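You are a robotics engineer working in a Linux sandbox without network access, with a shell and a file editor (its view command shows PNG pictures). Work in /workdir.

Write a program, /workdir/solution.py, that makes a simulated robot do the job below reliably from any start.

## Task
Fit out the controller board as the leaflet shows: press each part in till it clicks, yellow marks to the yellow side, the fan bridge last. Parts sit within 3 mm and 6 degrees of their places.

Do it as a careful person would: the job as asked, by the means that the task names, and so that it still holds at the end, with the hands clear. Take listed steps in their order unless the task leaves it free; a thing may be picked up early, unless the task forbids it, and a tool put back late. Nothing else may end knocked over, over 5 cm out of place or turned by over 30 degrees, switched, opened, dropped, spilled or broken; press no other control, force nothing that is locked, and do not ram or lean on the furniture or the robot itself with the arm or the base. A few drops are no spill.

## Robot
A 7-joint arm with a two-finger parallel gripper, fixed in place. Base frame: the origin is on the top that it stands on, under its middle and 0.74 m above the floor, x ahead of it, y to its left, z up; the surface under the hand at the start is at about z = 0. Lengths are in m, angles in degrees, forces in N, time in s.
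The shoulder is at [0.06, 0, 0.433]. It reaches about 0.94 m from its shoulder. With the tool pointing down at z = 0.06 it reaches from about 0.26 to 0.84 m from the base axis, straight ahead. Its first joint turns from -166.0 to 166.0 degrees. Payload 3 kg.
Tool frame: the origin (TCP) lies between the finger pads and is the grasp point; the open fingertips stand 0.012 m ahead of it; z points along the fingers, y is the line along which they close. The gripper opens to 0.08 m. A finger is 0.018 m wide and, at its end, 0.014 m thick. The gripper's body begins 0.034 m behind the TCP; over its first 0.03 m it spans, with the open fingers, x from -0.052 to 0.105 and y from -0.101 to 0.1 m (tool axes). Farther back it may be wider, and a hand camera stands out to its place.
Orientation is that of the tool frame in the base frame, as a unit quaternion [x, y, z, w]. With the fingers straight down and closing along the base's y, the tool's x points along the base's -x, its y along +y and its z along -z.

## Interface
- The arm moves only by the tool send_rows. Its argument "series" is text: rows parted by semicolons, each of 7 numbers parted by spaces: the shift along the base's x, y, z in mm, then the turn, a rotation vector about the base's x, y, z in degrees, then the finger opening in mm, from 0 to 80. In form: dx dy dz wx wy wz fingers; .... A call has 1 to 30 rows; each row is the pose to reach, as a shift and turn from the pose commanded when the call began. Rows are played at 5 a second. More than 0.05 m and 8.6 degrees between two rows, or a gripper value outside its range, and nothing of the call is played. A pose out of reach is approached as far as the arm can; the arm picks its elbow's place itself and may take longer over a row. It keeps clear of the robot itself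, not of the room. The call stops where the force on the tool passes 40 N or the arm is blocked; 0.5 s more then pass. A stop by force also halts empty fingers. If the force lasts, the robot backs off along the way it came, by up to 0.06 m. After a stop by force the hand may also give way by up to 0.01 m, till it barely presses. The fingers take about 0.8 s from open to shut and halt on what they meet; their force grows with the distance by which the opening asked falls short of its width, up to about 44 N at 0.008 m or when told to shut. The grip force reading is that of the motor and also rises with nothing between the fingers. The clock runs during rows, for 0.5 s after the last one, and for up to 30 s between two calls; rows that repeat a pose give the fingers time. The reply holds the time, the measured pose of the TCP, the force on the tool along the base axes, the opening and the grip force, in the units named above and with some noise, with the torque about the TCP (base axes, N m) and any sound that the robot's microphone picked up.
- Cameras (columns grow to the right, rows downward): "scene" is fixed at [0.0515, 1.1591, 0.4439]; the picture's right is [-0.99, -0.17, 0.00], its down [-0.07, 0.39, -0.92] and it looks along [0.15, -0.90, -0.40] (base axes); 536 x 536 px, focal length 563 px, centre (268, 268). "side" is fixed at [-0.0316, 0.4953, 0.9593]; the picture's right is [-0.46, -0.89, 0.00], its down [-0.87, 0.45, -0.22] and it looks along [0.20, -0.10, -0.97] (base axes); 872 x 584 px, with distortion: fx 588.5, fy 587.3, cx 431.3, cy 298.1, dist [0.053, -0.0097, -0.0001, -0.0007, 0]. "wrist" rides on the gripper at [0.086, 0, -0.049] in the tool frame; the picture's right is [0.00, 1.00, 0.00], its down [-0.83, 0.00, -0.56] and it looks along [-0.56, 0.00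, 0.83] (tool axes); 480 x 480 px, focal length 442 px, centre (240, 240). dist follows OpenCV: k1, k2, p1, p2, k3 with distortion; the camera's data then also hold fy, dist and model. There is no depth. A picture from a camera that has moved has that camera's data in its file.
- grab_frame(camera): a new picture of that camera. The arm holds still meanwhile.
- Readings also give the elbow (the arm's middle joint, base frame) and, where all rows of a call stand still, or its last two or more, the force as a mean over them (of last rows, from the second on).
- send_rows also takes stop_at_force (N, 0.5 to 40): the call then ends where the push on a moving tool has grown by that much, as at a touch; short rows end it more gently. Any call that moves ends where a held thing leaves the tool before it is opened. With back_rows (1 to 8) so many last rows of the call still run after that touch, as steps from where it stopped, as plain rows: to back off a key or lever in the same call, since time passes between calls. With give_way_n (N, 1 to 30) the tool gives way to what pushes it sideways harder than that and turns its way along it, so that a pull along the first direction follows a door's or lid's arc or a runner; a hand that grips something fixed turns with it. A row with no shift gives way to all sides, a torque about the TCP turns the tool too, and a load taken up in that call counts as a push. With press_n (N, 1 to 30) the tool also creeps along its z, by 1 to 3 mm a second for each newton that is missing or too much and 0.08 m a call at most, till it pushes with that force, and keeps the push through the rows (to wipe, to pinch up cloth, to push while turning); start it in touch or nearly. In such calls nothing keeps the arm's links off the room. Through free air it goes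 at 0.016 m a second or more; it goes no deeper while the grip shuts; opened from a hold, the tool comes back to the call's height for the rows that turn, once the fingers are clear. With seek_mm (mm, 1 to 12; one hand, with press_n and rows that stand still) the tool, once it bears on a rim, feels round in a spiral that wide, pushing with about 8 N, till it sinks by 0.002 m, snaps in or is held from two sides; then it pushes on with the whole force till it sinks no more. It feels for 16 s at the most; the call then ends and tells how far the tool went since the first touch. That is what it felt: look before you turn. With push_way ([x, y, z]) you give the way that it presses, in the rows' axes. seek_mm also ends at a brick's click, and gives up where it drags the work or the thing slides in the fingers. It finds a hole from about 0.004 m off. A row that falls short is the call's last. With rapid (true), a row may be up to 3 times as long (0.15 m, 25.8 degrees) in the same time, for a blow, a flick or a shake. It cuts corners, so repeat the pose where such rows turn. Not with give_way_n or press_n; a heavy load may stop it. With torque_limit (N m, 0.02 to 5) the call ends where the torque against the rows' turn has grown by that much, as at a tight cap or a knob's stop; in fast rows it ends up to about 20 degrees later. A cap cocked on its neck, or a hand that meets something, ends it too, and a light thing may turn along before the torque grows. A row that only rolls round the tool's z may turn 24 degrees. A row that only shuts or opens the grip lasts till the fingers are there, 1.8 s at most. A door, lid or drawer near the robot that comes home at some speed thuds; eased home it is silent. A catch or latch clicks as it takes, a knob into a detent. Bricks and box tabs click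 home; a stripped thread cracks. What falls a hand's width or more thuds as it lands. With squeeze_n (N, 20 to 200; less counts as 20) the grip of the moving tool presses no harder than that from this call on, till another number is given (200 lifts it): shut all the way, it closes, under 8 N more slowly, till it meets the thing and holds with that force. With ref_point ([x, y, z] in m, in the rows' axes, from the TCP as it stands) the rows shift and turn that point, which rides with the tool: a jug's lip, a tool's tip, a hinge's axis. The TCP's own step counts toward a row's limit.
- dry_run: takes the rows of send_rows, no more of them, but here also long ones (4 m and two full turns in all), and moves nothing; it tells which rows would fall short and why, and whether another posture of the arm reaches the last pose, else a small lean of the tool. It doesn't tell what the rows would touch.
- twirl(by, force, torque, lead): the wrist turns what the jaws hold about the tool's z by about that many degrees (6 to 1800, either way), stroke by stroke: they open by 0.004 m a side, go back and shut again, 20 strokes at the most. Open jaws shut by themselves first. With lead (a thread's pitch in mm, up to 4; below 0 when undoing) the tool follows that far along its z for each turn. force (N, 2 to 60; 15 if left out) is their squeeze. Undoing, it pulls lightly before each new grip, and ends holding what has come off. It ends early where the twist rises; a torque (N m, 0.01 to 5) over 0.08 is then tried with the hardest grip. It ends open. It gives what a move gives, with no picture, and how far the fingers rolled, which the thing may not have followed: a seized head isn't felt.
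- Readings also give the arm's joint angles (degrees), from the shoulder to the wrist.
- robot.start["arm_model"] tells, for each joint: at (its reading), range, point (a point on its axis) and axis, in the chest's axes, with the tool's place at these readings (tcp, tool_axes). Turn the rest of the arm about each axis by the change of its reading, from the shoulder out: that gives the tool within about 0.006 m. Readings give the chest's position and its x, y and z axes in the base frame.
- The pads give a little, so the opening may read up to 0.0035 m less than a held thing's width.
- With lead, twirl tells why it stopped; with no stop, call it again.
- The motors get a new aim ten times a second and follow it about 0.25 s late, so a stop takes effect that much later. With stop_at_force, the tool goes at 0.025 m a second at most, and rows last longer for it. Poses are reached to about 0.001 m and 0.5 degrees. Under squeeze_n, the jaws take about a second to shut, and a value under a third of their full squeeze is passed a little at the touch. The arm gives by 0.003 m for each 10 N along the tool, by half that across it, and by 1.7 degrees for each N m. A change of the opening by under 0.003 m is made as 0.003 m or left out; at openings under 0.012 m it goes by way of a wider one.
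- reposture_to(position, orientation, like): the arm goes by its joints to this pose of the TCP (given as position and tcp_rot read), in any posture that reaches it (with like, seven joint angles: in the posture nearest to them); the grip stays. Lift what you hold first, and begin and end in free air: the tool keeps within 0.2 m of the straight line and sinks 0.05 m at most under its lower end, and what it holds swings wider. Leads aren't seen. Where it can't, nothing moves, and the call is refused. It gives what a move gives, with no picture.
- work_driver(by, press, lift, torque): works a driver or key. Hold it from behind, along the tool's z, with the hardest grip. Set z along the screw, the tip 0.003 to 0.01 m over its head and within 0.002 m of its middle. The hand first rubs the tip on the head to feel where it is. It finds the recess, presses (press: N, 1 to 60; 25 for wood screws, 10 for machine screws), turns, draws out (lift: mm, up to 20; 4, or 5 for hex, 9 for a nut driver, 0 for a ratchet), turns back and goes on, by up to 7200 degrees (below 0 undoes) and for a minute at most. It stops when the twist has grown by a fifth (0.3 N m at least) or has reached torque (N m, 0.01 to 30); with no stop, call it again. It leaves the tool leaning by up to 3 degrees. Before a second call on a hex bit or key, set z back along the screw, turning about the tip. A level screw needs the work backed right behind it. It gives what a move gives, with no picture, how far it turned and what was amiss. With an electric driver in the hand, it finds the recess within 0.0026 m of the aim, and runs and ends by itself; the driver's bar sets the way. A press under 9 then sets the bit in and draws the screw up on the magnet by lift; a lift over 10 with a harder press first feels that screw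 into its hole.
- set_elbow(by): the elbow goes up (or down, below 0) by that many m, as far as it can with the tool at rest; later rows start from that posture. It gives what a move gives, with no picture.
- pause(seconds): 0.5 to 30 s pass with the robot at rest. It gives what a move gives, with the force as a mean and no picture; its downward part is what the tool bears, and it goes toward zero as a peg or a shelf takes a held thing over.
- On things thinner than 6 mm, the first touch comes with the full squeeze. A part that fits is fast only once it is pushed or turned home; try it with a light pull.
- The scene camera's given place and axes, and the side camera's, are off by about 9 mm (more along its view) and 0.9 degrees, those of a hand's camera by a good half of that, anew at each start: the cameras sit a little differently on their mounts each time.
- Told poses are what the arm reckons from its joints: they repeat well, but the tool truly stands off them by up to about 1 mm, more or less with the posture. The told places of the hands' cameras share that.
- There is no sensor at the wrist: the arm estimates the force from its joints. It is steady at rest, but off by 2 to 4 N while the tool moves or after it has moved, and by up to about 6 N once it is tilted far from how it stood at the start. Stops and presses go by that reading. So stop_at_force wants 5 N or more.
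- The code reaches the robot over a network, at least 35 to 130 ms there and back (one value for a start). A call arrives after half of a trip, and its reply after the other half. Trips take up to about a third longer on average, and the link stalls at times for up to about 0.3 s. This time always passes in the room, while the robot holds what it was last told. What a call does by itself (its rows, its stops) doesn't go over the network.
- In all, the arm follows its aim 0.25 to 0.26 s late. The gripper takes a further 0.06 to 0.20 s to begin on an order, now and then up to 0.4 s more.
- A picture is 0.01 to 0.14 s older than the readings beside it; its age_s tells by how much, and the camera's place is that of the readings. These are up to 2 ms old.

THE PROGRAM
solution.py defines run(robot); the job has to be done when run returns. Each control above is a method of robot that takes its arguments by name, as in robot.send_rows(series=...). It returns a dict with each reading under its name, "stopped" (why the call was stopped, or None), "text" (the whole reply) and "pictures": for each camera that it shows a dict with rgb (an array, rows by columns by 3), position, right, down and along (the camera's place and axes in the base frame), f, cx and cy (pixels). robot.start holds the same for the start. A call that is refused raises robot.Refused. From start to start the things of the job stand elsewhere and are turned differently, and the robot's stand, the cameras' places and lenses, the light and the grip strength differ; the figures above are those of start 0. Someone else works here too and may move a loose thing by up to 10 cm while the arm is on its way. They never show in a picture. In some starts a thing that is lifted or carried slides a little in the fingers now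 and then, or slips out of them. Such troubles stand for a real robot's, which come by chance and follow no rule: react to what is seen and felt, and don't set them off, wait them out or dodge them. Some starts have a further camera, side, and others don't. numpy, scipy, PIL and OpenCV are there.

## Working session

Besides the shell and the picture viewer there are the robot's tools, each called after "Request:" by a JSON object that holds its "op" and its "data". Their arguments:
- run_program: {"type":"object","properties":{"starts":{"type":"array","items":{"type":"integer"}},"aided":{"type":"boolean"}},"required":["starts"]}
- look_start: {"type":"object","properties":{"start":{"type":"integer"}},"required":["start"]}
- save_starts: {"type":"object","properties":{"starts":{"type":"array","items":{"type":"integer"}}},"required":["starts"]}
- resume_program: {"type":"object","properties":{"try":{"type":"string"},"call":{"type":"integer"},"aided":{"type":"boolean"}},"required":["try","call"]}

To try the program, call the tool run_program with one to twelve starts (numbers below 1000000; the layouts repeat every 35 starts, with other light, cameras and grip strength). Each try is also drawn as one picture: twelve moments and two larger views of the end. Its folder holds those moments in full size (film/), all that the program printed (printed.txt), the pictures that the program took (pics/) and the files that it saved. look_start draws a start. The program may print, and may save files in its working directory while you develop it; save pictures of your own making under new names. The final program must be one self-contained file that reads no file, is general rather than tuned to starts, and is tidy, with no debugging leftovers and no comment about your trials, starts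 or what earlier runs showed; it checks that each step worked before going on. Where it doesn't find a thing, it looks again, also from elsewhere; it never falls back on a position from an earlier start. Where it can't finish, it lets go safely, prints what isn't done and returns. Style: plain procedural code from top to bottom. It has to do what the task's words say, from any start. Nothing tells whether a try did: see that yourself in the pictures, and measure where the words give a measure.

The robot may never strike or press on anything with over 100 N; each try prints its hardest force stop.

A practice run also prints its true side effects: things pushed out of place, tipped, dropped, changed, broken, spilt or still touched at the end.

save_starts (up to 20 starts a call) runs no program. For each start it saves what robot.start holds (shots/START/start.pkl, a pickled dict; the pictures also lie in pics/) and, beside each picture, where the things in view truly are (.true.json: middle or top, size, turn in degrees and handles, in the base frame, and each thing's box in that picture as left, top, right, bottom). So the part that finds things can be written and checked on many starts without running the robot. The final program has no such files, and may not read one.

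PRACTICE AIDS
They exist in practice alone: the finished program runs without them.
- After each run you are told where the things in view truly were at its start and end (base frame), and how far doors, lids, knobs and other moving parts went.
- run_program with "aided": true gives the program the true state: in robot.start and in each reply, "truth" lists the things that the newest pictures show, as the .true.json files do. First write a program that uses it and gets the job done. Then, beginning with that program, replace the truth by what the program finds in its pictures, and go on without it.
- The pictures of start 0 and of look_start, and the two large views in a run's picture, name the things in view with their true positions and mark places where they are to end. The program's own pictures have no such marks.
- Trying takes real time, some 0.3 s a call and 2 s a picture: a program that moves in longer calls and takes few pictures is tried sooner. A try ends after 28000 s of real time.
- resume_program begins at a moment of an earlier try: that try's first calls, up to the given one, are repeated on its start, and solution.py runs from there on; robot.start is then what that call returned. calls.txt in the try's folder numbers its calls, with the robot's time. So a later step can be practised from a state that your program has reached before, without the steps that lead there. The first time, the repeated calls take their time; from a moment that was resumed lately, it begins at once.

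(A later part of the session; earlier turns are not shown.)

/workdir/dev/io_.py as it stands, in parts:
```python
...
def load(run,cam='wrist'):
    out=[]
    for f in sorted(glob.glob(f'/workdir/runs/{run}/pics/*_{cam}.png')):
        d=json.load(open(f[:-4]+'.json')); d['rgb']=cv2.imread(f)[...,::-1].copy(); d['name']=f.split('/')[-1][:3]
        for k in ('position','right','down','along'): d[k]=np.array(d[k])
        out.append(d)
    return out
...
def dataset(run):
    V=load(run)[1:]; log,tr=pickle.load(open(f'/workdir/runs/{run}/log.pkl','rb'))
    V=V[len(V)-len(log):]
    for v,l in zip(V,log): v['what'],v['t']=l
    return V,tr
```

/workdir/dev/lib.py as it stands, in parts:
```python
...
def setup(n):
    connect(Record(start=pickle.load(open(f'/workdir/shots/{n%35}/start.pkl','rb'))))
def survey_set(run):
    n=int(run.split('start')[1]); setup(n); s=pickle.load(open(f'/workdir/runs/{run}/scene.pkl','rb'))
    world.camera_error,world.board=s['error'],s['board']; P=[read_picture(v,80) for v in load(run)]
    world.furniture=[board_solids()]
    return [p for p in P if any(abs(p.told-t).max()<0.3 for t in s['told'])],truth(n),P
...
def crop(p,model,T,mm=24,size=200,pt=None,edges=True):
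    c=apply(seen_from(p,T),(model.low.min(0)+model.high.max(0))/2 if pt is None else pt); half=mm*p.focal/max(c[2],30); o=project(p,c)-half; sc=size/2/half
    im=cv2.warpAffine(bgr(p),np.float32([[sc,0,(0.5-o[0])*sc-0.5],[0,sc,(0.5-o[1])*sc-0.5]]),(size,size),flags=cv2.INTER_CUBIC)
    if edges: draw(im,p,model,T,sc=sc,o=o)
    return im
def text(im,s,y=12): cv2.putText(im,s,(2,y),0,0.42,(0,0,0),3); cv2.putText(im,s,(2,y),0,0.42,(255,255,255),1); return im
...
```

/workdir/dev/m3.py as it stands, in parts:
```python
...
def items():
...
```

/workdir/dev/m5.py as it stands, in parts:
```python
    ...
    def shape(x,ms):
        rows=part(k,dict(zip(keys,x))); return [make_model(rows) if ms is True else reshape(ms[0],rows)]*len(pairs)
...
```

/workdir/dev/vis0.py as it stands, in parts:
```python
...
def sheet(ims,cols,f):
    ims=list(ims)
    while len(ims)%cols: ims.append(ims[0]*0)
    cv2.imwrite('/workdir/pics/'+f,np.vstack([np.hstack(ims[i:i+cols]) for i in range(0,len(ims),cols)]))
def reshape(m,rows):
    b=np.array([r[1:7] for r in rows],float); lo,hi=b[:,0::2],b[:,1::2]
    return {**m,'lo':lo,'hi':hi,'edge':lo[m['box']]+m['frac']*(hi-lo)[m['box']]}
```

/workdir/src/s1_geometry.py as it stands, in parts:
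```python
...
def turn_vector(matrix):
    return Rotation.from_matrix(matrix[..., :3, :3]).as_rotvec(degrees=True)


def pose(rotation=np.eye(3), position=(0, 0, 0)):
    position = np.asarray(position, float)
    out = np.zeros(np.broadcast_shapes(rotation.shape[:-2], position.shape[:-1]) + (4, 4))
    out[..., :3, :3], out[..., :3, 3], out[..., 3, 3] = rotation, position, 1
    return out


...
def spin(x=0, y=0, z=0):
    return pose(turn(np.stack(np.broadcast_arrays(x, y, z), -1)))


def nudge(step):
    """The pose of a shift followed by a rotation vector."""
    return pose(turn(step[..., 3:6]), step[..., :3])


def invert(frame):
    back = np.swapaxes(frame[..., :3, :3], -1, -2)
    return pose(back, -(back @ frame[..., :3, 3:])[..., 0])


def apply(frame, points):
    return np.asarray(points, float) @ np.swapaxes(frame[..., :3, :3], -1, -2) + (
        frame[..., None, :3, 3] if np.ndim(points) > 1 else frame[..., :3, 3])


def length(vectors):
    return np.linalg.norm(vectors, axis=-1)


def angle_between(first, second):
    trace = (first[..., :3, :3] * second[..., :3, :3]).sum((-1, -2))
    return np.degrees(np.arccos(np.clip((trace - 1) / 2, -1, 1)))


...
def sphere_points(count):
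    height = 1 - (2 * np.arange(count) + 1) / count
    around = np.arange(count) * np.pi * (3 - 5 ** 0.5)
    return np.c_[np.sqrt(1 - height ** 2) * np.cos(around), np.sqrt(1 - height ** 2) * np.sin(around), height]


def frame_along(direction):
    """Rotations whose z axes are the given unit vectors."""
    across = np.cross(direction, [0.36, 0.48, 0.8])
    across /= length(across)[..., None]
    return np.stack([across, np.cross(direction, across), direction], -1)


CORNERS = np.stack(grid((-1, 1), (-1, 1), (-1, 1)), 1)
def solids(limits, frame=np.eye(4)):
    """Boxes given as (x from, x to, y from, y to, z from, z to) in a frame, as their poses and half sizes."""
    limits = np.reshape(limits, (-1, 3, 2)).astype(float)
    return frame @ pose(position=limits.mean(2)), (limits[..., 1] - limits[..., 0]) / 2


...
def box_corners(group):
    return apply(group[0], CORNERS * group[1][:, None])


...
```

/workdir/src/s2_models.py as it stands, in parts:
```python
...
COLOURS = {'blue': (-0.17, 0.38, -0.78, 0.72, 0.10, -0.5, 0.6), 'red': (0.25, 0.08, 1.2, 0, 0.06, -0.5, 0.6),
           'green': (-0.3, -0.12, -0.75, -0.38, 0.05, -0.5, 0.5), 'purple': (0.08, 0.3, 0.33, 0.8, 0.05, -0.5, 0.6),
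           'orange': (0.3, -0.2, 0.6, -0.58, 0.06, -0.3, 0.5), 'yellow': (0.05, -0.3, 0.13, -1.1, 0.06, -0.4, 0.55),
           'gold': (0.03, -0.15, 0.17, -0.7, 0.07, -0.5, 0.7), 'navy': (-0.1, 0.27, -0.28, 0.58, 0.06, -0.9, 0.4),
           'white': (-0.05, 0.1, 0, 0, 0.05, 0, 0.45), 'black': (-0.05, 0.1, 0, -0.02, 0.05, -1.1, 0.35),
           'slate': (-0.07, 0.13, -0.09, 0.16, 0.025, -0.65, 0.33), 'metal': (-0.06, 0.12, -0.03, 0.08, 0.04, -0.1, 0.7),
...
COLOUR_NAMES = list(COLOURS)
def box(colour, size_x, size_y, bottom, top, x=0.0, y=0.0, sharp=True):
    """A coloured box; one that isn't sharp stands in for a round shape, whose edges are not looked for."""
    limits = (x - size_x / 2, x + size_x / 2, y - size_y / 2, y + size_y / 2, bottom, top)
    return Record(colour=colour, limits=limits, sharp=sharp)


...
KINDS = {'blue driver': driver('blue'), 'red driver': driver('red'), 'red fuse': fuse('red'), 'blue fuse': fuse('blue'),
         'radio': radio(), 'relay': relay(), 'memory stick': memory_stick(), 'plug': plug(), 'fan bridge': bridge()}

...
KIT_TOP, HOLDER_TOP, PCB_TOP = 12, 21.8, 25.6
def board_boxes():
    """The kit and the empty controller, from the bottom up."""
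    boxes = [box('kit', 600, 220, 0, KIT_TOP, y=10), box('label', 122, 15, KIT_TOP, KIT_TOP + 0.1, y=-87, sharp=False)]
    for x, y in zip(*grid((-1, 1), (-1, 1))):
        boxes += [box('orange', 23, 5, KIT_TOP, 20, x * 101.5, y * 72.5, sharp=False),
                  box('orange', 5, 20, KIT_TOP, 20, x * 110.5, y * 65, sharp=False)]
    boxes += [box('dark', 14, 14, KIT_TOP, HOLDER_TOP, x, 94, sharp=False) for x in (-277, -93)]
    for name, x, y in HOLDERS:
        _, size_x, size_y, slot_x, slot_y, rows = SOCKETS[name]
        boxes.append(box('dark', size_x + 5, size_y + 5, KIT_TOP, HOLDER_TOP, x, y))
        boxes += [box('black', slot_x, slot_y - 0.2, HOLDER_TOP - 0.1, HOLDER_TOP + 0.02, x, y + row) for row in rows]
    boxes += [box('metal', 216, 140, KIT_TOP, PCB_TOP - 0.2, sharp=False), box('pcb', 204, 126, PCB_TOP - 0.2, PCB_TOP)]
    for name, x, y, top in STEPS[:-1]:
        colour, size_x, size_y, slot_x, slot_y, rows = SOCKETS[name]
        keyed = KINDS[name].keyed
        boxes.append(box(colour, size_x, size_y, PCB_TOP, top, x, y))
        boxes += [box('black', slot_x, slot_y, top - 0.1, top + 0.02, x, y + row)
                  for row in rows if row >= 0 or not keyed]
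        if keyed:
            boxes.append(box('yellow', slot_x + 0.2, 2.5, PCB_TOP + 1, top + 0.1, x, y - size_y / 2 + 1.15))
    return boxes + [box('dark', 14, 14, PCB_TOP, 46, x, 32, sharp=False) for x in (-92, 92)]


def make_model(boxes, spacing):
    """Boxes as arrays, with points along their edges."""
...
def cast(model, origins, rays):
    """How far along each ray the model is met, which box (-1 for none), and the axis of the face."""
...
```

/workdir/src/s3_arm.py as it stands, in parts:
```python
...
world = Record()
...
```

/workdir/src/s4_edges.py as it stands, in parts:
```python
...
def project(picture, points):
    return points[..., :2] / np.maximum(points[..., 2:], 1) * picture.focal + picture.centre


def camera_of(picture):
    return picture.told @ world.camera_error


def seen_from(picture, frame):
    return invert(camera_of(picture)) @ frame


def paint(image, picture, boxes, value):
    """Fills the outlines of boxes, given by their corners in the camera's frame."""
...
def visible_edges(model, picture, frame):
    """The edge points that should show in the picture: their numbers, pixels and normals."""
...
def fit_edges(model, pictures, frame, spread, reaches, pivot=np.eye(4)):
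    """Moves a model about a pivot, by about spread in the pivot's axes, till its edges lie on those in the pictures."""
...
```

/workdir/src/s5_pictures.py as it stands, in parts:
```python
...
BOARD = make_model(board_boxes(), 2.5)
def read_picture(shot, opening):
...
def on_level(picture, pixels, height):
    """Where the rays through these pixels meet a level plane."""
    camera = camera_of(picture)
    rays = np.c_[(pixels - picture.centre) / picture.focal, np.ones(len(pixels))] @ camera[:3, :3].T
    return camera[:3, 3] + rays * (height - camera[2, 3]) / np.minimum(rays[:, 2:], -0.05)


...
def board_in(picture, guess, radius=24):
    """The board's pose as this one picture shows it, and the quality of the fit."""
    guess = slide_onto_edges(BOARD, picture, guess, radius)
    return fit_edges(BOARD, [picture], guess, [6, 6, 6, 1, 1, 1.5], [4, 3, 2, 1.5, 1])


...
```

View /workdir/pics/a.png

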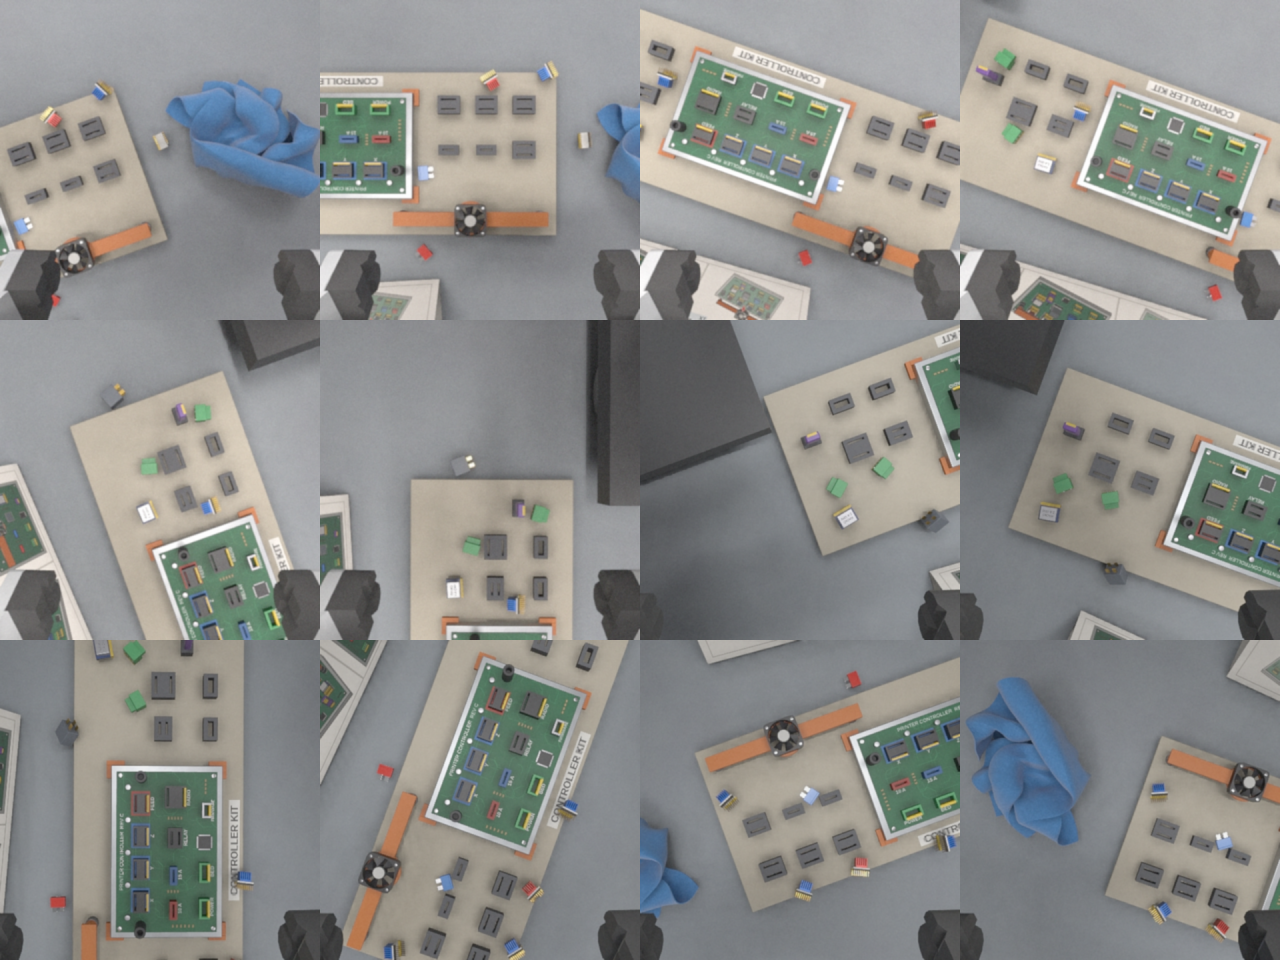

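```bash
cd /workdir/src; cat > s6_colours.py <<'EOF'


# ------------------------------------------------------------------------------------------------ evidence of colours

PART_COLOURS = COLOUR_NAMES.index('paper') + 1
NOTHING = 255


def expected_colours(picture):
    """The colour that each pixel would have without the loose parts."""
    labels = np.full(picture.hidden.shape, COLOUR_NAMES.index('table'), np.uint8)
    for corners, colour in zip(apply(seen_from(picture, world.board), BOARD.corners), BOARD.colours):
        paint(labels, picture, [corners], int(colour))
    return labels


def learn_white(pictures):
    kit = [picture.image[(expected_colours(picture) == COLOUR_NAMES.index('kit')) & (picture.hidden == 0)]
           for picture in pictures]
    world.white = np.median(np.vstack(kit), 0).astype(np.float32)


def colour_likelihoods(picture, labels):
    """The log likelihood of each colour at each pixel, with soft shadows evened out."""
    logs = np.log(picture.image / world.white + 0.06)
    red, blue, light = logs[..., 0] - logs[..., 1], logs[..., 2] - logs[..., 1], logs.mean(2)
    ground = np.isin(labels, [COLOUR_NAMES.index('kit'), COLOUR_NAMES.index('table')]) & (picture.hidden == 0)
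    ground &= (abs(red + 0.04) < 0.11) & (abs(blue - 0.07) < 0.14)
    shade = np.zeros_like(light)
    for tolerance in (0.8, 0.4, 0.25):
        weights = (ground & (abs(light - shade) < tolerance)).astype(np.float32)
        total, count = (cv2.blur(cv2.blur(values, (99, 99)), (99, 99)) for values in (weights * light, weights))
        shade = (total + 0.01 * total.sum() / (count.sum() + 1)) / (count + 0.01)
    maps = []
    for red_0, blue_0, red_1, blue_1, scatter, mean, spread in COLOURS.values():
        way_red, way_blue = red_1 - red_0, blue_1 - blue_0
        span = (way_red ** 2 + way_blue ** 2) ** 0.5
        share = np.clip(((red - red_0) * way_red + (blue - blue_0) * way_blue) / span ** 2, 0, 1)
        miss = ((red - red_0 - share * way_red) ** 2 + (blue - blue_0 - share * way_blue) ** 2) / scatter ** 2
        miss += ((light - shade - mean) / spread) ** 2
        maps.append(-4 * np.log1p(miss / 6) - float(np.log(scatter * (2.5 * scatter + span) * spread)))
    return np.array(maps)


def evidence_of(picture):
    """For each colour of the parts, how much better than the empty scene it explains each pixel (-50 to 50)."""
    if picture.evidence is None:
        labels = expected_colours(picture)
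        maps = colour_likelihoods(picture, labels)
        empty = np.full(labels.shape, -99, np.float32)
        for colour in np.unique(labels):
            near = cv2.dilate((labels == colour).astype(np.uint8), np.ones((5, 5))) > 0
            empty[near] = np.maximum(empty, maps[colour])[near]
        picture.evidence = np.clip(20 * (maps[:PART_COLOURS] - empty), -50, 50).astype(np.int8) * (picture.hidden == 0)
        picture.likeliest = maps.argmax(0).astype(np.uint8)
    return picture.evidence
EOF
cd ../dev; cat > t3.py <<'EOF'
from lib import *
PAL=dict(blue=(255,0,0),red=(0,0,255),green=(0,200,0),purple=(200,0,150),orange=(0,120,255),yellow=(0,255,255),gold=(0,160,190),navy=(120,0,0),white=(255,255,255),black=(0,0,0),slate=(255,255,0),metal=(255,170,255),paper=(200,255,200))
pal=np.array([PAL[c] for c in COLOUR_NAMES[:PART_COLOURS]])
ims=[]
for r,idx in [('014_start25',(0,2,4)),('014_start32',(0,2,5))]:
    P,T,_=survey_set(r); learn_white(P); print(world.white)
    for i in idx:
        t=time.time(); e=evidence_of(P[i]); w=np.clip(e.max(0),0,50)[...,None]/50
        ims.append((pal[e.argmax(0)]*w+110*(1-w)).astype(np.uint8))
print(time.time()-t)
vis0.sheet(ims,3,'a.png')
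EOF
python t3.py
```

```text
[169.05 155.53 136.99]
[133.24 124.68 111.26]
0.0911719799041748
```

View /workdir/pics/a.png

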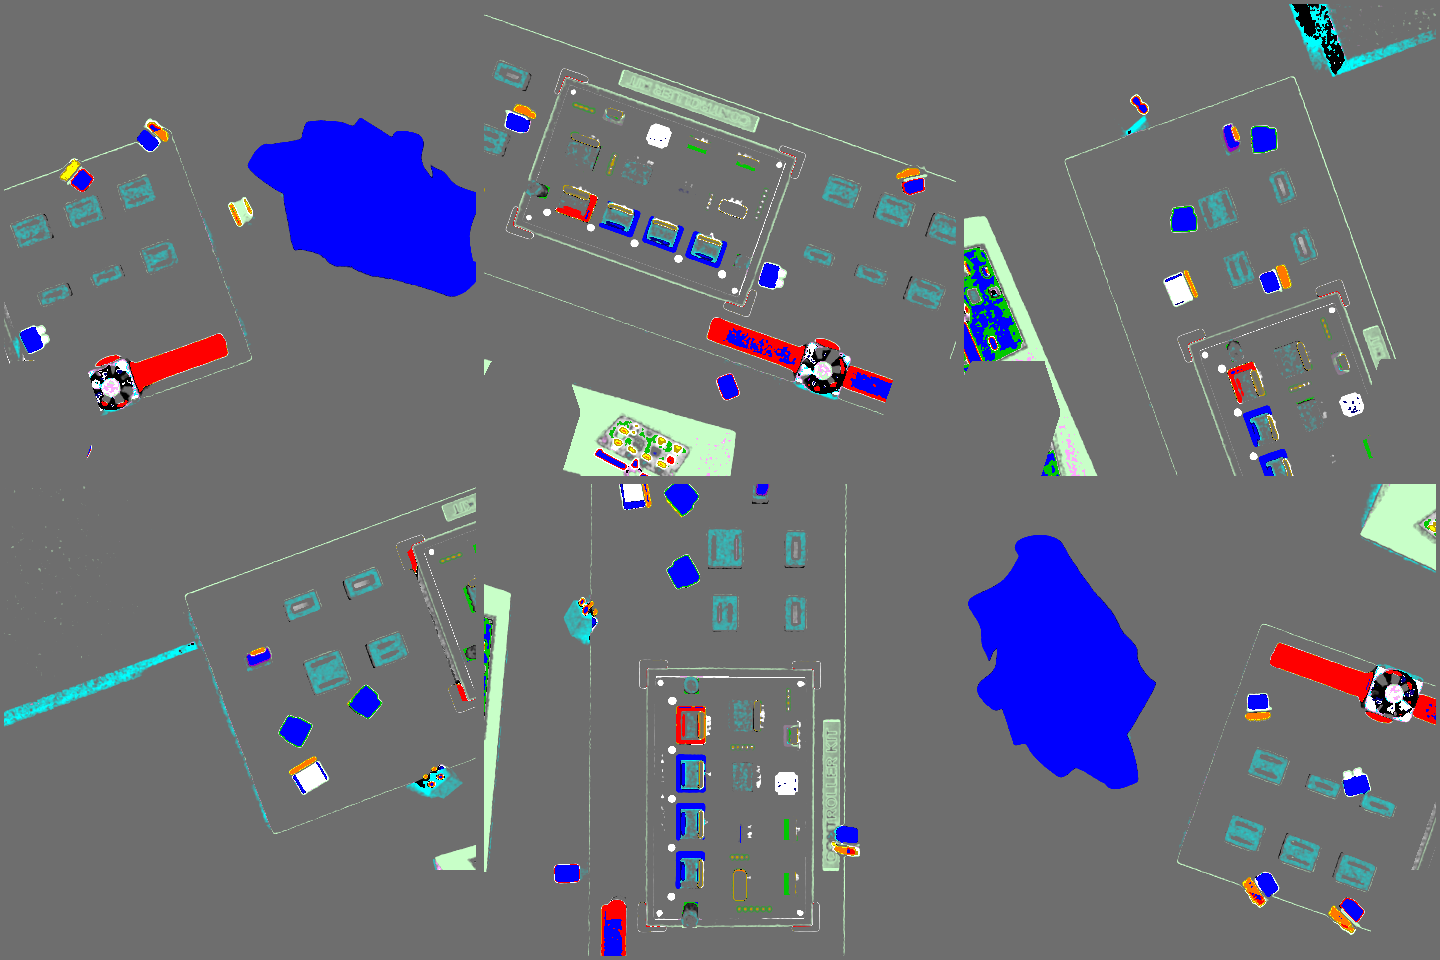

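```bash
cd /workdir/src; python - <<'EOF'
s=open('s6_colours.py').read()
i=s.index('def evidence_of')
s=s[:i]+'''def evidence_of(picture):
    """For each colour of the parts, how much better than the empty scene it explains each pixel (-50 to 50). One more
    layer tells of edges that the empty scene doesn't have."""
    if picture.evidence is None:
        labels = expected_colours(picture)
        maps = colour_likelihoods(picture, labels)
        empty, near = maps.max(0) - 2.5, np.ones((5, 5))
        for colour in np.unique(labels):
            empty = np.where(cv2.dilate((labels == colour).astype(np.uint8), near), np.maximum(empty, maps[colour]), empty)
        evidence = np.clip(20 * (maps[:EDGE] - empty), -50, 50)
        plain = is_ground(labels) & (cv2.dilate(labels, near) == cv2.erode(labels, near))
        evidence[GREYS] = np.where(plain, evidence[GREYS], np.minimum(evidence[GREYS], 0))
        slope = sum(cv2.Sobel(picture.image, cv2.CV_32F, *order, scale=0.125) ** 2 for order in ((1, 0), (0, 1))).sum(2)
        slope = cv2.GaussianBlur(slope / (slope + (0.025 * length(picture.image) + 2) ** 2), (0, 0), 0.8)
        picture.evidence = (np.concatenate([evidence, [(70 * slope - 20) * np.where(plain, 1, 0.3)]])
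                            * (picture.hidden == 0)).astype(np.int8)
    return picture.evidence
'''
s=s.replace('''PART_COLOURS = COLOUR_NAMES.index('paper') + 1
NOTHING = 255
''','''EDGE = COLOUR_NAMES.index('paper') + 1
GREYS = slice(COLOUR_NAMES.index('white'), EDGE)
''').replace('''    ground = np.isin(labels, [COLOUR_NAMES.index('kit'), COLOUR_NAMES.index('table')]) & (picture.hidden == 0)
    ground &= (abs(red + 0.04) < 0.11) & (abs(blue - 0.07) < 0.14)
''','''    ground = is_ground(labels) & (picture.hidden == 0) & (abs(red + 0.04) < 0.11) & (abs(blue - 0.07) < 0.14)
''').replace('''def learn_white''','''def is_ground(labels):
    return (labels == COLOUR_NAMES.index('kit')) | (labels == COLOUR_NAMES.index('table'))


def learn_white''')
open('s6_colours.py','w').write(s)
EOF
cd ../dev; sed -i 's/PART_COLOURS/EDGE/; s/e=evidence_of(P\[i\])/e=evidence_of(P[i])[:EDGE]/' t3.py; python t3.py
cat > t4.py <<'EOF'
from lib import *
P,T,A=survey_set('014_start25'); ims=[]
for p in A[-3:]:
    ims.append(crop(p,BOARD,world.board,mm=60,size=500,pt=(-40,20,26)))
vis0.sheet(ims,3,'b.png')
EOF
python t4.py
```

```text
[169.05 155.53 136.99]
[133.24 124.68 111.26]
0.14127802848815918
```

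View /workdir/pics/a.png

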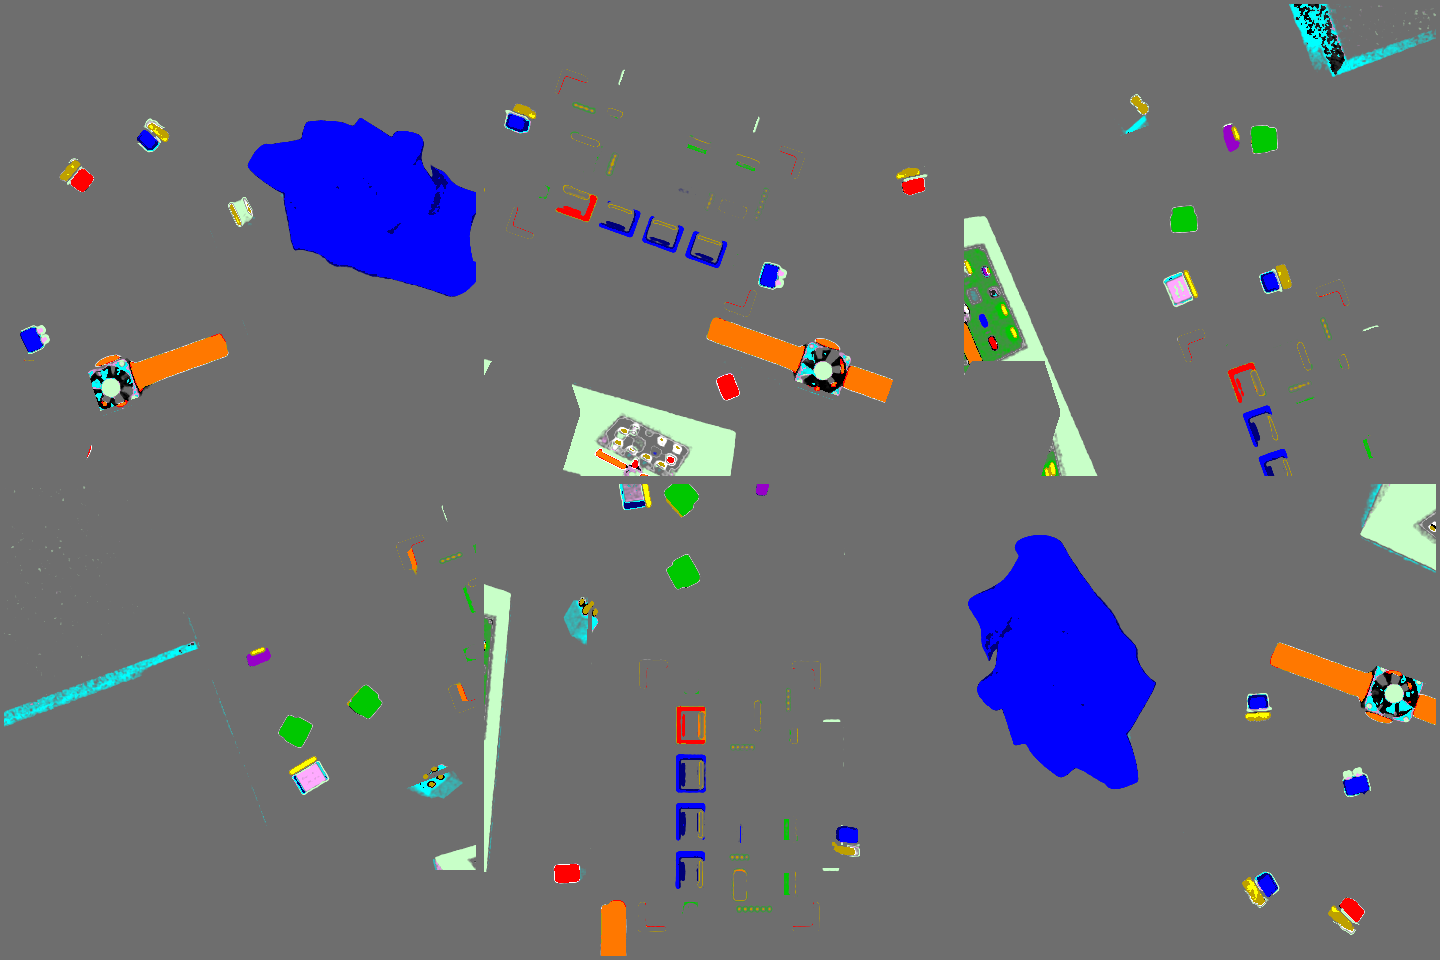

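View /workdir/pics/b.png

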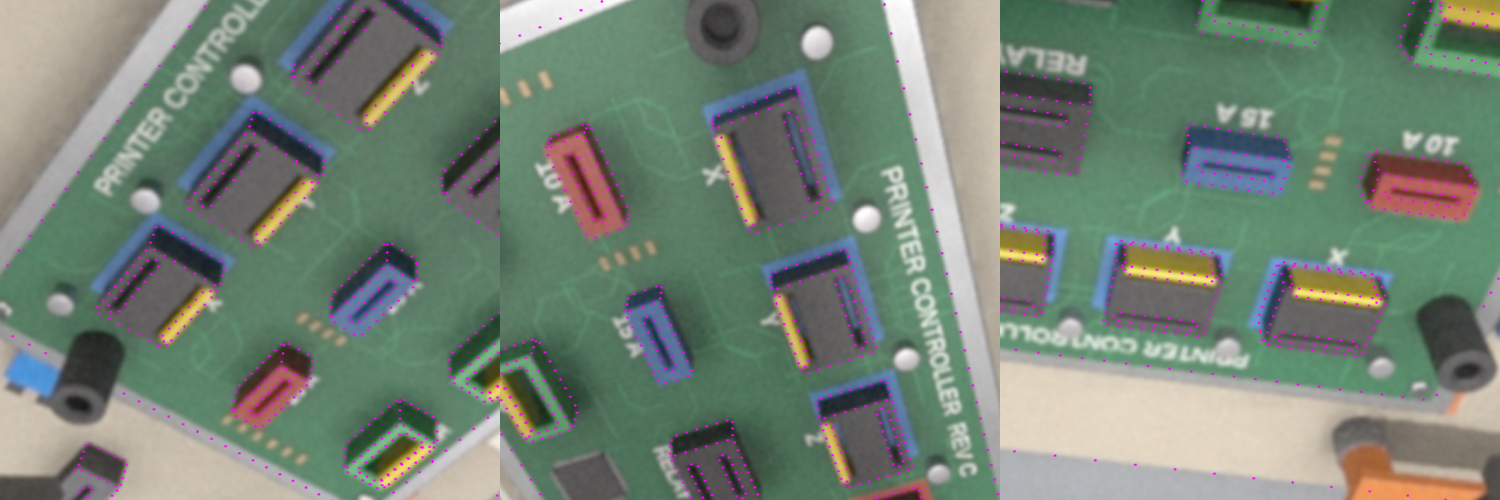

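```bash
cd /workdir/dev; grep -l dist ../shots/*/pics/000_wrist.json | wc -l; cat ../runs/014_start25/pics/025_wrist.json | tr -d '\n ' ; echo; cat > t4.py <<'EOF'
from lib import *
for r in ['014_start25','014_start32','014_start4','014_start13']:
    P,T,A=survey_set(r); print(r,world.camera_error[:3,3],turn_vector(world.camera_error))
    for p,v in list(zip(A,load(r)))[1:]:
        f,q=board_in(p,world.board); a=project(p,apply(seen_from(p,f),np.array([[0,0,30.]]))); b=project(p,apply(seen_from(p,world.board),np.array([[0,0,30.]])))
        d=invert(world.board)@f; print('  ',v['name'],round(q,2),'px',(a-b)[0],'z',d[2,3].round(1),'rot',turn_vector(d),v.get('age_s'))
EOF
python t4.py; sed -n 18,32p ../runs/014_start25/calls.txt | cut -c1-150
```

```text
0
{"position":[0.5339,-0.282,0.1993],"right":[-0.3392,-0.9407,0.0057],"down":[-0.7753,0.283,0.5646],"along":[-0.5328,0.1871,-0.8253],"f":442.5,"cx":240.0,"cy":240.0,"age_s":0.019}
014_start25 [ -1.83   0.03 -10.14] [ 0.05 -0.41  0.31]
   003 0.37 px [-0.74  0.2 ] z 1.3 rot [ 0.21 -0.12 -0.11] 0.022
   006 0.33 px [-0.2  -0.13] z -0.3 rot [-0.3   0.11 -0.03] 0.04
   008 0.35 px [0.02 0.09] z -0.7 rot [-0.04 -0.02  0.02] 0.046
   011 0.33 px [-0.29 -0.03] z 0.2 rot [ 0.09 -0.23  0.07] 0.022
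   013 0.35 px [-0.14  0.  ] z -0.4 rot [-0.03  0.15 -0.02] 0.044
   015 0.33 px [ 0.02 -0.06] z -0.7 rot [ 0.15 -0.03  0.01] 0.023
   018 0.33 px [ 0.04 -0.11] z -0.3 rot [-0.04  0.22 -0.06] 0.048
   020 0.31 px [-0.35 -0.45] z -0.3 rot [-0.09  0.17 -0.06] 0.049
   022 0.39 px [-0.1   0.04] z 0.5 rot [-0.06 -0.2   0.06] 0.028
   025 0.38 px [-0.22  0.04] z 0.2 rot [ 0.28 -0.23  0.13] 0.019
   029 0.31 px [0.94 0.19] z 0.6 rot [-0.01  0.23  0.05] 0.045
014_start32 [ 0.85 -0.54  8.07] [ 0.22  0.88 -0.07]
   003 0.37 px [-0.52 -0.33] z -0.6 rot [ 0.02  0.01 -0.02] 0.021
   006 0.39 px [ 1.48 -0.67] z 1.3 rot [-0.06  0.59 -0.05] 0.013
   008 0.38 px [0.62 0.2 ] z 0.8 rot [-0.16  0.44 -0.03] 0.027
   011 0.38 px [ 0.2  -0.07] z -0.8 rot [-0.15 -0.14  0.05] 0.015
   013 0.4 px [-0.18  0.06] z -0.9 rot [-0.34  0.15 -0.02] 0.03
   015 0.38 px [-0.25  0.42] z -0.6 rot [-0.48 -0.25 -0.02] 0.034
   018 0.41 px [-0.83 -0.01] z -0.8 rot [-0.35 -0.18 -0.01] 0.03
   020 0.39 px [ 0.7  -0.22] z 0.2 rot [-0.26  0.04 -0.08] 0.034
   023 0.42 px [-2.77 -2.25] z 0.1 rot [-0.08  0.03 -0.16] 0.027
   025 0.36 px [-2.16  0.58] z -0.1 rot [-0.13 -0.05 -0.11] 0.02
014_start4 [  2.94  -0.34 -18.36] [ 0.28  0.03 -0.1 ]
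   003 0.39 px [-0.07  0.04] z -1.5 rot [ 0.12 -0.07 -0.02] 0.031
   006 0.39 px [0.07 0.19] z -1.0 rot [-0.21 -0.05 -0.01] 0.041
   008 0.42 px [0.29 0.35] z 1.3 rot [-0.16  0.03 -0.02] 0.031
   011 0.41 px [-0.04 -0.01] z -0.7 rot [-0.28 -0.07  0.01] 0.022
   013 0.4 px [ 0.4  -0.55] z -0.0 rot [ 0.13  0.44 -0.03] 0.025
   015 0.4 px [ 0.19 -0.22] z -0.3 rot [ 0.14  0.29 -0.05] 0.039
   018 0.41 px [0.42 0.25] z -0.4 rot [ 0.13 -0.03  0.02] 0.023
   020 0.4 px [ 0.01 -0.4 ] z -0.6 rot [ 0.1 -0.   0. ] 0.021
   022 0.39 px [0.02 0.26] z 0.1 rot [ 0.16 -0.33  0.08] 0.025
   026 0.39 px [-0.77 -0.04] z -1.1 rot [-0.1  -0.11  0.04] 0.041
   029 0.4 px [ 0.08 -0.01] z -0.1 rot [ 0.    0.   -0.01] 0.03
   031 0.45 px [0.07 0.  ] z 0.3 rot [ 0.07  0.02 -0.04] 0.022
   034 0.36 px [-0.27  0.1 ] z 0.2 rot [0.1  0.02 0.01] 0.038
014_start13 [-1.23  2.01 -8.41] [ 0.04  0.22 -0.4 ]
   003 0.3 px [-0.04 -0.01] z -0.7 rot [0.16 0.02 0.03] 0.053
   006 0.3 px [0.12 0.01] z -0.0 rot [0.04 0.3  0.02] 0.024
   008 0.3 px [-0.06  0.04] z -0.3 rot [0.04 0.21 0.01] 0.028
   010 0.31 px [ 0.44 -0.32] z -0.1 rot [-0.16 -0.06 -0.01] 0.039
   012 0.32 px [0.17 0.01] z -0.7 rot [0.13 0.11 0.03] 0.052
   015 0.29 px [0.21 0.08] z -0.3 rot [ 0.   -0.29  0.09] 0.04
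   019 0.33 px [-1.58  0.12] z -1.4 rot [-0.26 -0.02 -0.02] 0.046
   021 0.31 px [ 0.04 -0.07] z -0.1 rot [ 0.06 -0.04 -0.04] 0.053
   024 0.36 px [ 0.2  -0.26] z 0.3 rot [ 0.08  0.06 -0.01] 0.055
   026 0.3 px [-0.24  0.18] z 0.4 rot [-0.1  -0.02 -0.02] 0.023
18 22.3 s send_rows
19 22.4 s grab_frame
20 26.7 s send_rows
21 26.8 s grab_frame
22 32.5 s send_rows
23 35.4 s send_rows
24 35.5 s grab_frame
```

```bash
cd /workdir/src; python - <<'EOF'
s=open('s2_models.py').read()
s=s.replace('''        keyed = KINDS[name].keyed
        boxes.append''','''        keyed = KINDS[name].keyed
        if 'driver' in name:
            boxes.append(box(KINDS[name].sign, size_x + 6, size_y + 6, PCB_TOP, PCB_TOP + 0.1, x, y, sharp=False))
        boxes.append''')
open('s2_models.py','w').write(s)
EOF
cat > s7_search.py <<'EOF'


# ------------------------------------------------------------------------------------------------- finding the parts

SIGHTS = sphere_points(260)
RANDOM = np.random.default_rng(0)


def skin(kind, sight):
    """Samples of the faces and edges that show from one direction: point, evidence layer and weight of each."""
    model, faces, edges = kind.model, 110, 70
    eye = pose(frame_along(-sight), kind.middle + 12 * kind.radius * sight)
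    corners = apply(invert(eye), kind.corners)
    low, high = corners[:, :2].min(0) * 1.08, corners[:, :2].max(0) * 1.08
    spots = low + (high - low) * (np.arange(6 * faces)[:, None] * [0.754878, 0.56984] % 1)
    rays = np.c_[spots / (12 * kind.radius), np.ones(len(spots))] @ eye[:3, :3].T
    depths, boxes, _ = cast(model, eye[:3, 3], rays)
    hits = np.resize(np.nonzero(boxes >= 0)[0], faces)
    area = np.prod(high - low) * (boxes >= 0).mean()
    canvas = Record(focal=36 * kind.radius, centre=400, hidden=np.zeros((800, 800), np.uint8))
    shown = visible_edges(model, canvas, invert(eye))[0]
    picks = shown[np.linspace(0, len(shown) - 1, edges).astype(int)]
    return np.r_[np.c_[eye[:3, 3] + depths[hits, None] * rays[hits], model.colours[boxes[hits]], [area / faces] * faces],
                 np.c_[model.edges[picks], [EDGE] * edges, [1.0 * kind.spacing * len(shown) / edges] * edges]]


def prepare_kinds():
    for name, kind in KINDS.items():
        kind.name, kind.spacing = name, 2.5 if name == 'fan bridge' else 1.2
        kind.model = make_model(kind.boxes, kind.spacing)
        kind.corners = box_corners(solids(kind.body + kind.pins)).reshape(-1, 3)
        kind.middle = (kind.corners.min(0) + kind.corners.max(0)) / 2
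        kind.radius = length(kind.corners - kind.middle).max()
        kind.skins = np.array([skin(kind, sight) for sight in SIGHTS], np.float32)
        side, end = kind.rests
        resting = spin([0, 180, side, -side, 0, 0], [0, 0, 0, 0, end, -end])
        kind.turns = np.concatenate([(spin(z=np.arange(0, 360, 6))[:, None] @ resting).reshape(-1, 4, 4),
                                     (spin(z=np.arange(0, 360, 20))[:, None]
                                      @ invert(pose(frame_along(sphere_points(110))))).reshape(-1, 4, 4)])


def skins_seen(kind, seen):
    return kind.skins[((invert(seen)[:, :3, 3] - kind.middle) @ SIGHTS.T).argmax(1)]


def merits(kind, poses, pictures):
    """How well the pictures bear out each pose: the mean over the pictures of evidence times area."""
    total = np.zeros(len(poses))
    for picture in pictures:
        seen = seen_from(picture, poses).astype(np.float32)
        samples, evidence = skins_seen(kind, seen), evidence_of(picture)
        points = samples[..., :3] @ np.swapaxes(seen[:, :3, :3], 1, 2) + seen[:, None, :3, 3]
        pixels = np.clip(project(picture, points) + 0.5, 0, evidence.shape[1] - 1).astype(np.int32)
        total += (evidence[samples[..., 3].astype(np.int32), pixels[..., 1], pixels[..., 0]] * samples[..., 4]).sum(1)
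    return total / 50 / len(pictures)


def support_heights(point):
    """The least and the greatest height at which a thing near this point can rest."""
    x, y, _ = apply(invert(world.board), point)
    near = ((BOARD.low[:, :2] - 14 < (x, y)) & (BOARD.high[:, :2] + 14 > (x, y))).all(1)
    return KIT_TOP * (abs(x) < 280 and abs(y - 10) < 90), BOARD.high[near, 2].max(initial=0)


def guesses_at(kind, spot):
    """Poses of a part, turned every way and resting on something, that put its colour on a spot of a picture."""
    camera, (floor, ceiling) = camera_of(spot.picture), support_heights(spot.point)
    turns = pose(position=spot.point) @ kind.turns
    samples = skins_seen(kind, seen_from(spot.picture, turns))
    weights = np.isin(samples[..., 3], spot.layers) * samples[..., 4]
    shows = weights.sum(1) > 0.3 * min(spot.area, weights.sum(1).max())
    turns = kind.turns[shows]
    anchors = (samples[shows, :, :3] * weights[shows, :, None]).sum(1) / weights[shows].sum(1)[:, None]
    turns = turns @ pose(position=-anchors)
    bottom, ray = apply(turns, kind.corners)[..., 2].min(1, initial=0), spot.point - camera[:3, 3]
    levels = sorted({floor, min(ceiling, KIT_TOP), ceiling if ceiling > HOLDER_TOP else floor})
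    return np.concatenate([pose(position=camera[:3, 3] + ray * (level - bottom - camera[2, 3])[:, None] / ray[2]) @ turns
                           for level in levels])


def distinct(kind, poses, values, count):
    """The best poses that differ from each other."""
    corners, chosen, values = apply(poses, kind.corners[:8]), [], values.copy()
    while len(chosen) < count and values.max() > -np.inf:
        chosen.append(values.argmax())
        values[length(corners - corners[chosen[-1]]).mean(1) < 0.3 * kind.radius] = -np.inf
    return poses[chosen]


def search(kind, guesses, pictures, count):
    """Improves the best guesses by ever smaller random steps. Gives the poses and their merits, best first."""
    floor, ceiling = support_heights(apply(guesses[0], kind.middle))
    centre = pose(position=kind.middle)

    def judged(poses):
        bottom = apply(poses, kind.corners)[..., 2].min(1)
        astray = np.maximum(0, abs(bottom - np.clip(bottom, floor - 1, ceiling)) - 2)
        return merits(kind, poses, pictures) - 0.2 * kind.radius * astray ** 2

    poses = distinct(kind, guesses, judged(guesses), 3 * count)
    for size in (2, 1.6, 1.3, 1, 0.8, 0.6, 0.45, 0.3):
        steps = RANDOM.normal(size=(len(poses), 50, 6)) * size * np.repeat([0.7, 65 / kind.radius], 3)
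        steps[:, 0] = 0
        trials = poses[:, None] @ centre @ nudge(steps) @ invert(centre)
        values = judged(trials.reshape(-1, 4, 4)).reshape(len(poses), -1)
        poses = distinct(kind, trials[np.arange(len(poses)), values.argmax(1)], values.max(1),
                         count * (2 if size > 1 else 1))
    return poses, judged(poses)


def showing(pictures, point, margin):
    """The pictures in which a point shows with some room round it."""
    chosen = []
    for picture in pictures:
        at = apply(invert(camera_of(picture)), point)
        column, row = np.clip(project(picture, at + margin * CORNERS), 0, len(picture.hidden) - 1).astype(int).T
        chosen += [picture] if at[2] > 50 and not picture.hidden[row, column].any() else []
    return chosen


def spots_in(picture, colours, least):
    """Patches of the given colours with at least that area: where they lie and how large they are."""
    layers = [COLOUR_NAMES.index(colour) for colour in colours]
    mask = (evidence_of(picture)[layers].max(0) > 22).astype(np.uint8)
    mask = cv2.morphologyEx(cv2.morphologyEx(mask, cv2.MORPH_OPEN, np.ones((2, 2))), cv2.MORPH_CLOSE, np.ones((4, 4)))
    _, _, stats, middles = cv2.connectedComponentsWithStats(mask)
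    points = on_level(picture, middles[1:], 18)
    areas = stats[1:, 4] * (apply(invert(camera_of(picture)), points)[:, 2] / picture.focal) ** 2
    return [Record(picture=picture, point=point, area=area, layers=layers, colour=colours[0])
            for point, area in zip(points, areas) if area > least]
EOF
cd ../dev; cat > t5.py <<'EOF'
from lib import *
t=time.time(); prepare_kinds(); print('prep',time.time()-t)
import m3
cal=pickle.load(open('cal.pkl','rb')); Ts=pickle.load(open('poses2.pkl','rb')); I=m3.items(); last=None; ims=[]
for it,T0 in zip(I,Ts):
    run=it[0]
    if run!=last:
        last=run; setup(int(run.split('start')[1])); world.camera_error=nudge(cal[run][0]); world.board=cal[run][1]; V,tr=dataset(run)
        learn_white([read_picture(v,80) for v in V if v['what']=='survey'])
    kind=KINDS[[k for k in KINDS if all(w in it[1]['name'] for w in k.split())][0]]; ps=[read_picture(v,80) for v in it[3]][:2]
    t=time.time(); c=apply(T0,kind.middle)
    sp=min([s for p in ps for s in spots_in(p,[kind.sign],15)],key=lambda s:length(s.point-c)-s.area/50)
    poses,vals=search(kind,guesses_at(kind,sp),ps,4); t1=time.time()-t
    fits=[fit_edges(kind.model,ps,T,[2,2,2,6,6,6],[3,2,1.5,1],pose(position=kind.middle)) for T in poses]
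    m=merits(kind,np.array([f[0] for f in fits]),ps); q=np.array([f[1] for f in fits])
    print(run[4:],kind.name,vals.round(),m.round(),q,angle_between(np.array([f[0] for f in fits]),T0).round(),'%.1f %.1f'%(t1,time.time()-t))
    b=(m/m.max()+2*q).argmax(); ims.append(text(crop(ps[0],kind.model,fits[b][0],mm=20,size=150),kind.name))
vis0.sheet(ims,9,'a.png')
EOF
python t5.py
```

```text
prep 11.100066900253296Traceback (most recent call last):
  File "/workdir/dev/t5.py", line 13, in <module>
    poses,vals=search(kind,guesses_at(kind,sp),ps,4); t1=time.time()-t
               ~~~~~~^^^^^^^^^^^^^^^^^^^^^^^^^^^^^^^
  File "/workdir/src/s7_search.py", line 104, in search
    trials = poses[:, None] @ centre @ nudge(steps) @ invert(centre)
                                       ~~~~~^^^^^^^
  File "/workdir/src/s1_geometry.py", line 44, in nudge
    return pose(turn(step[..., 3:6]), step[..., :3])
                ~~~~^^^^^^^^^^^^^^^^
  File "/workdir/src/s1_geometry.py", line 20, in turn
    return Rotation.from_rotvec(vector, degrees=True).as_matrix()
           ~~~~~~~~~~~~~~~~~~~~^^^^^^^^^^^^^^^^^^^^^^
  File "scipy/spatial/transform/_rotation.pyx", line 1280, in scipy.spatial.transform._rotation.Rotation.from_rotvec
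ValueError: Expected `rot_vec` to have shape (3,) or (N, 3), got (12, 50, 3)
```

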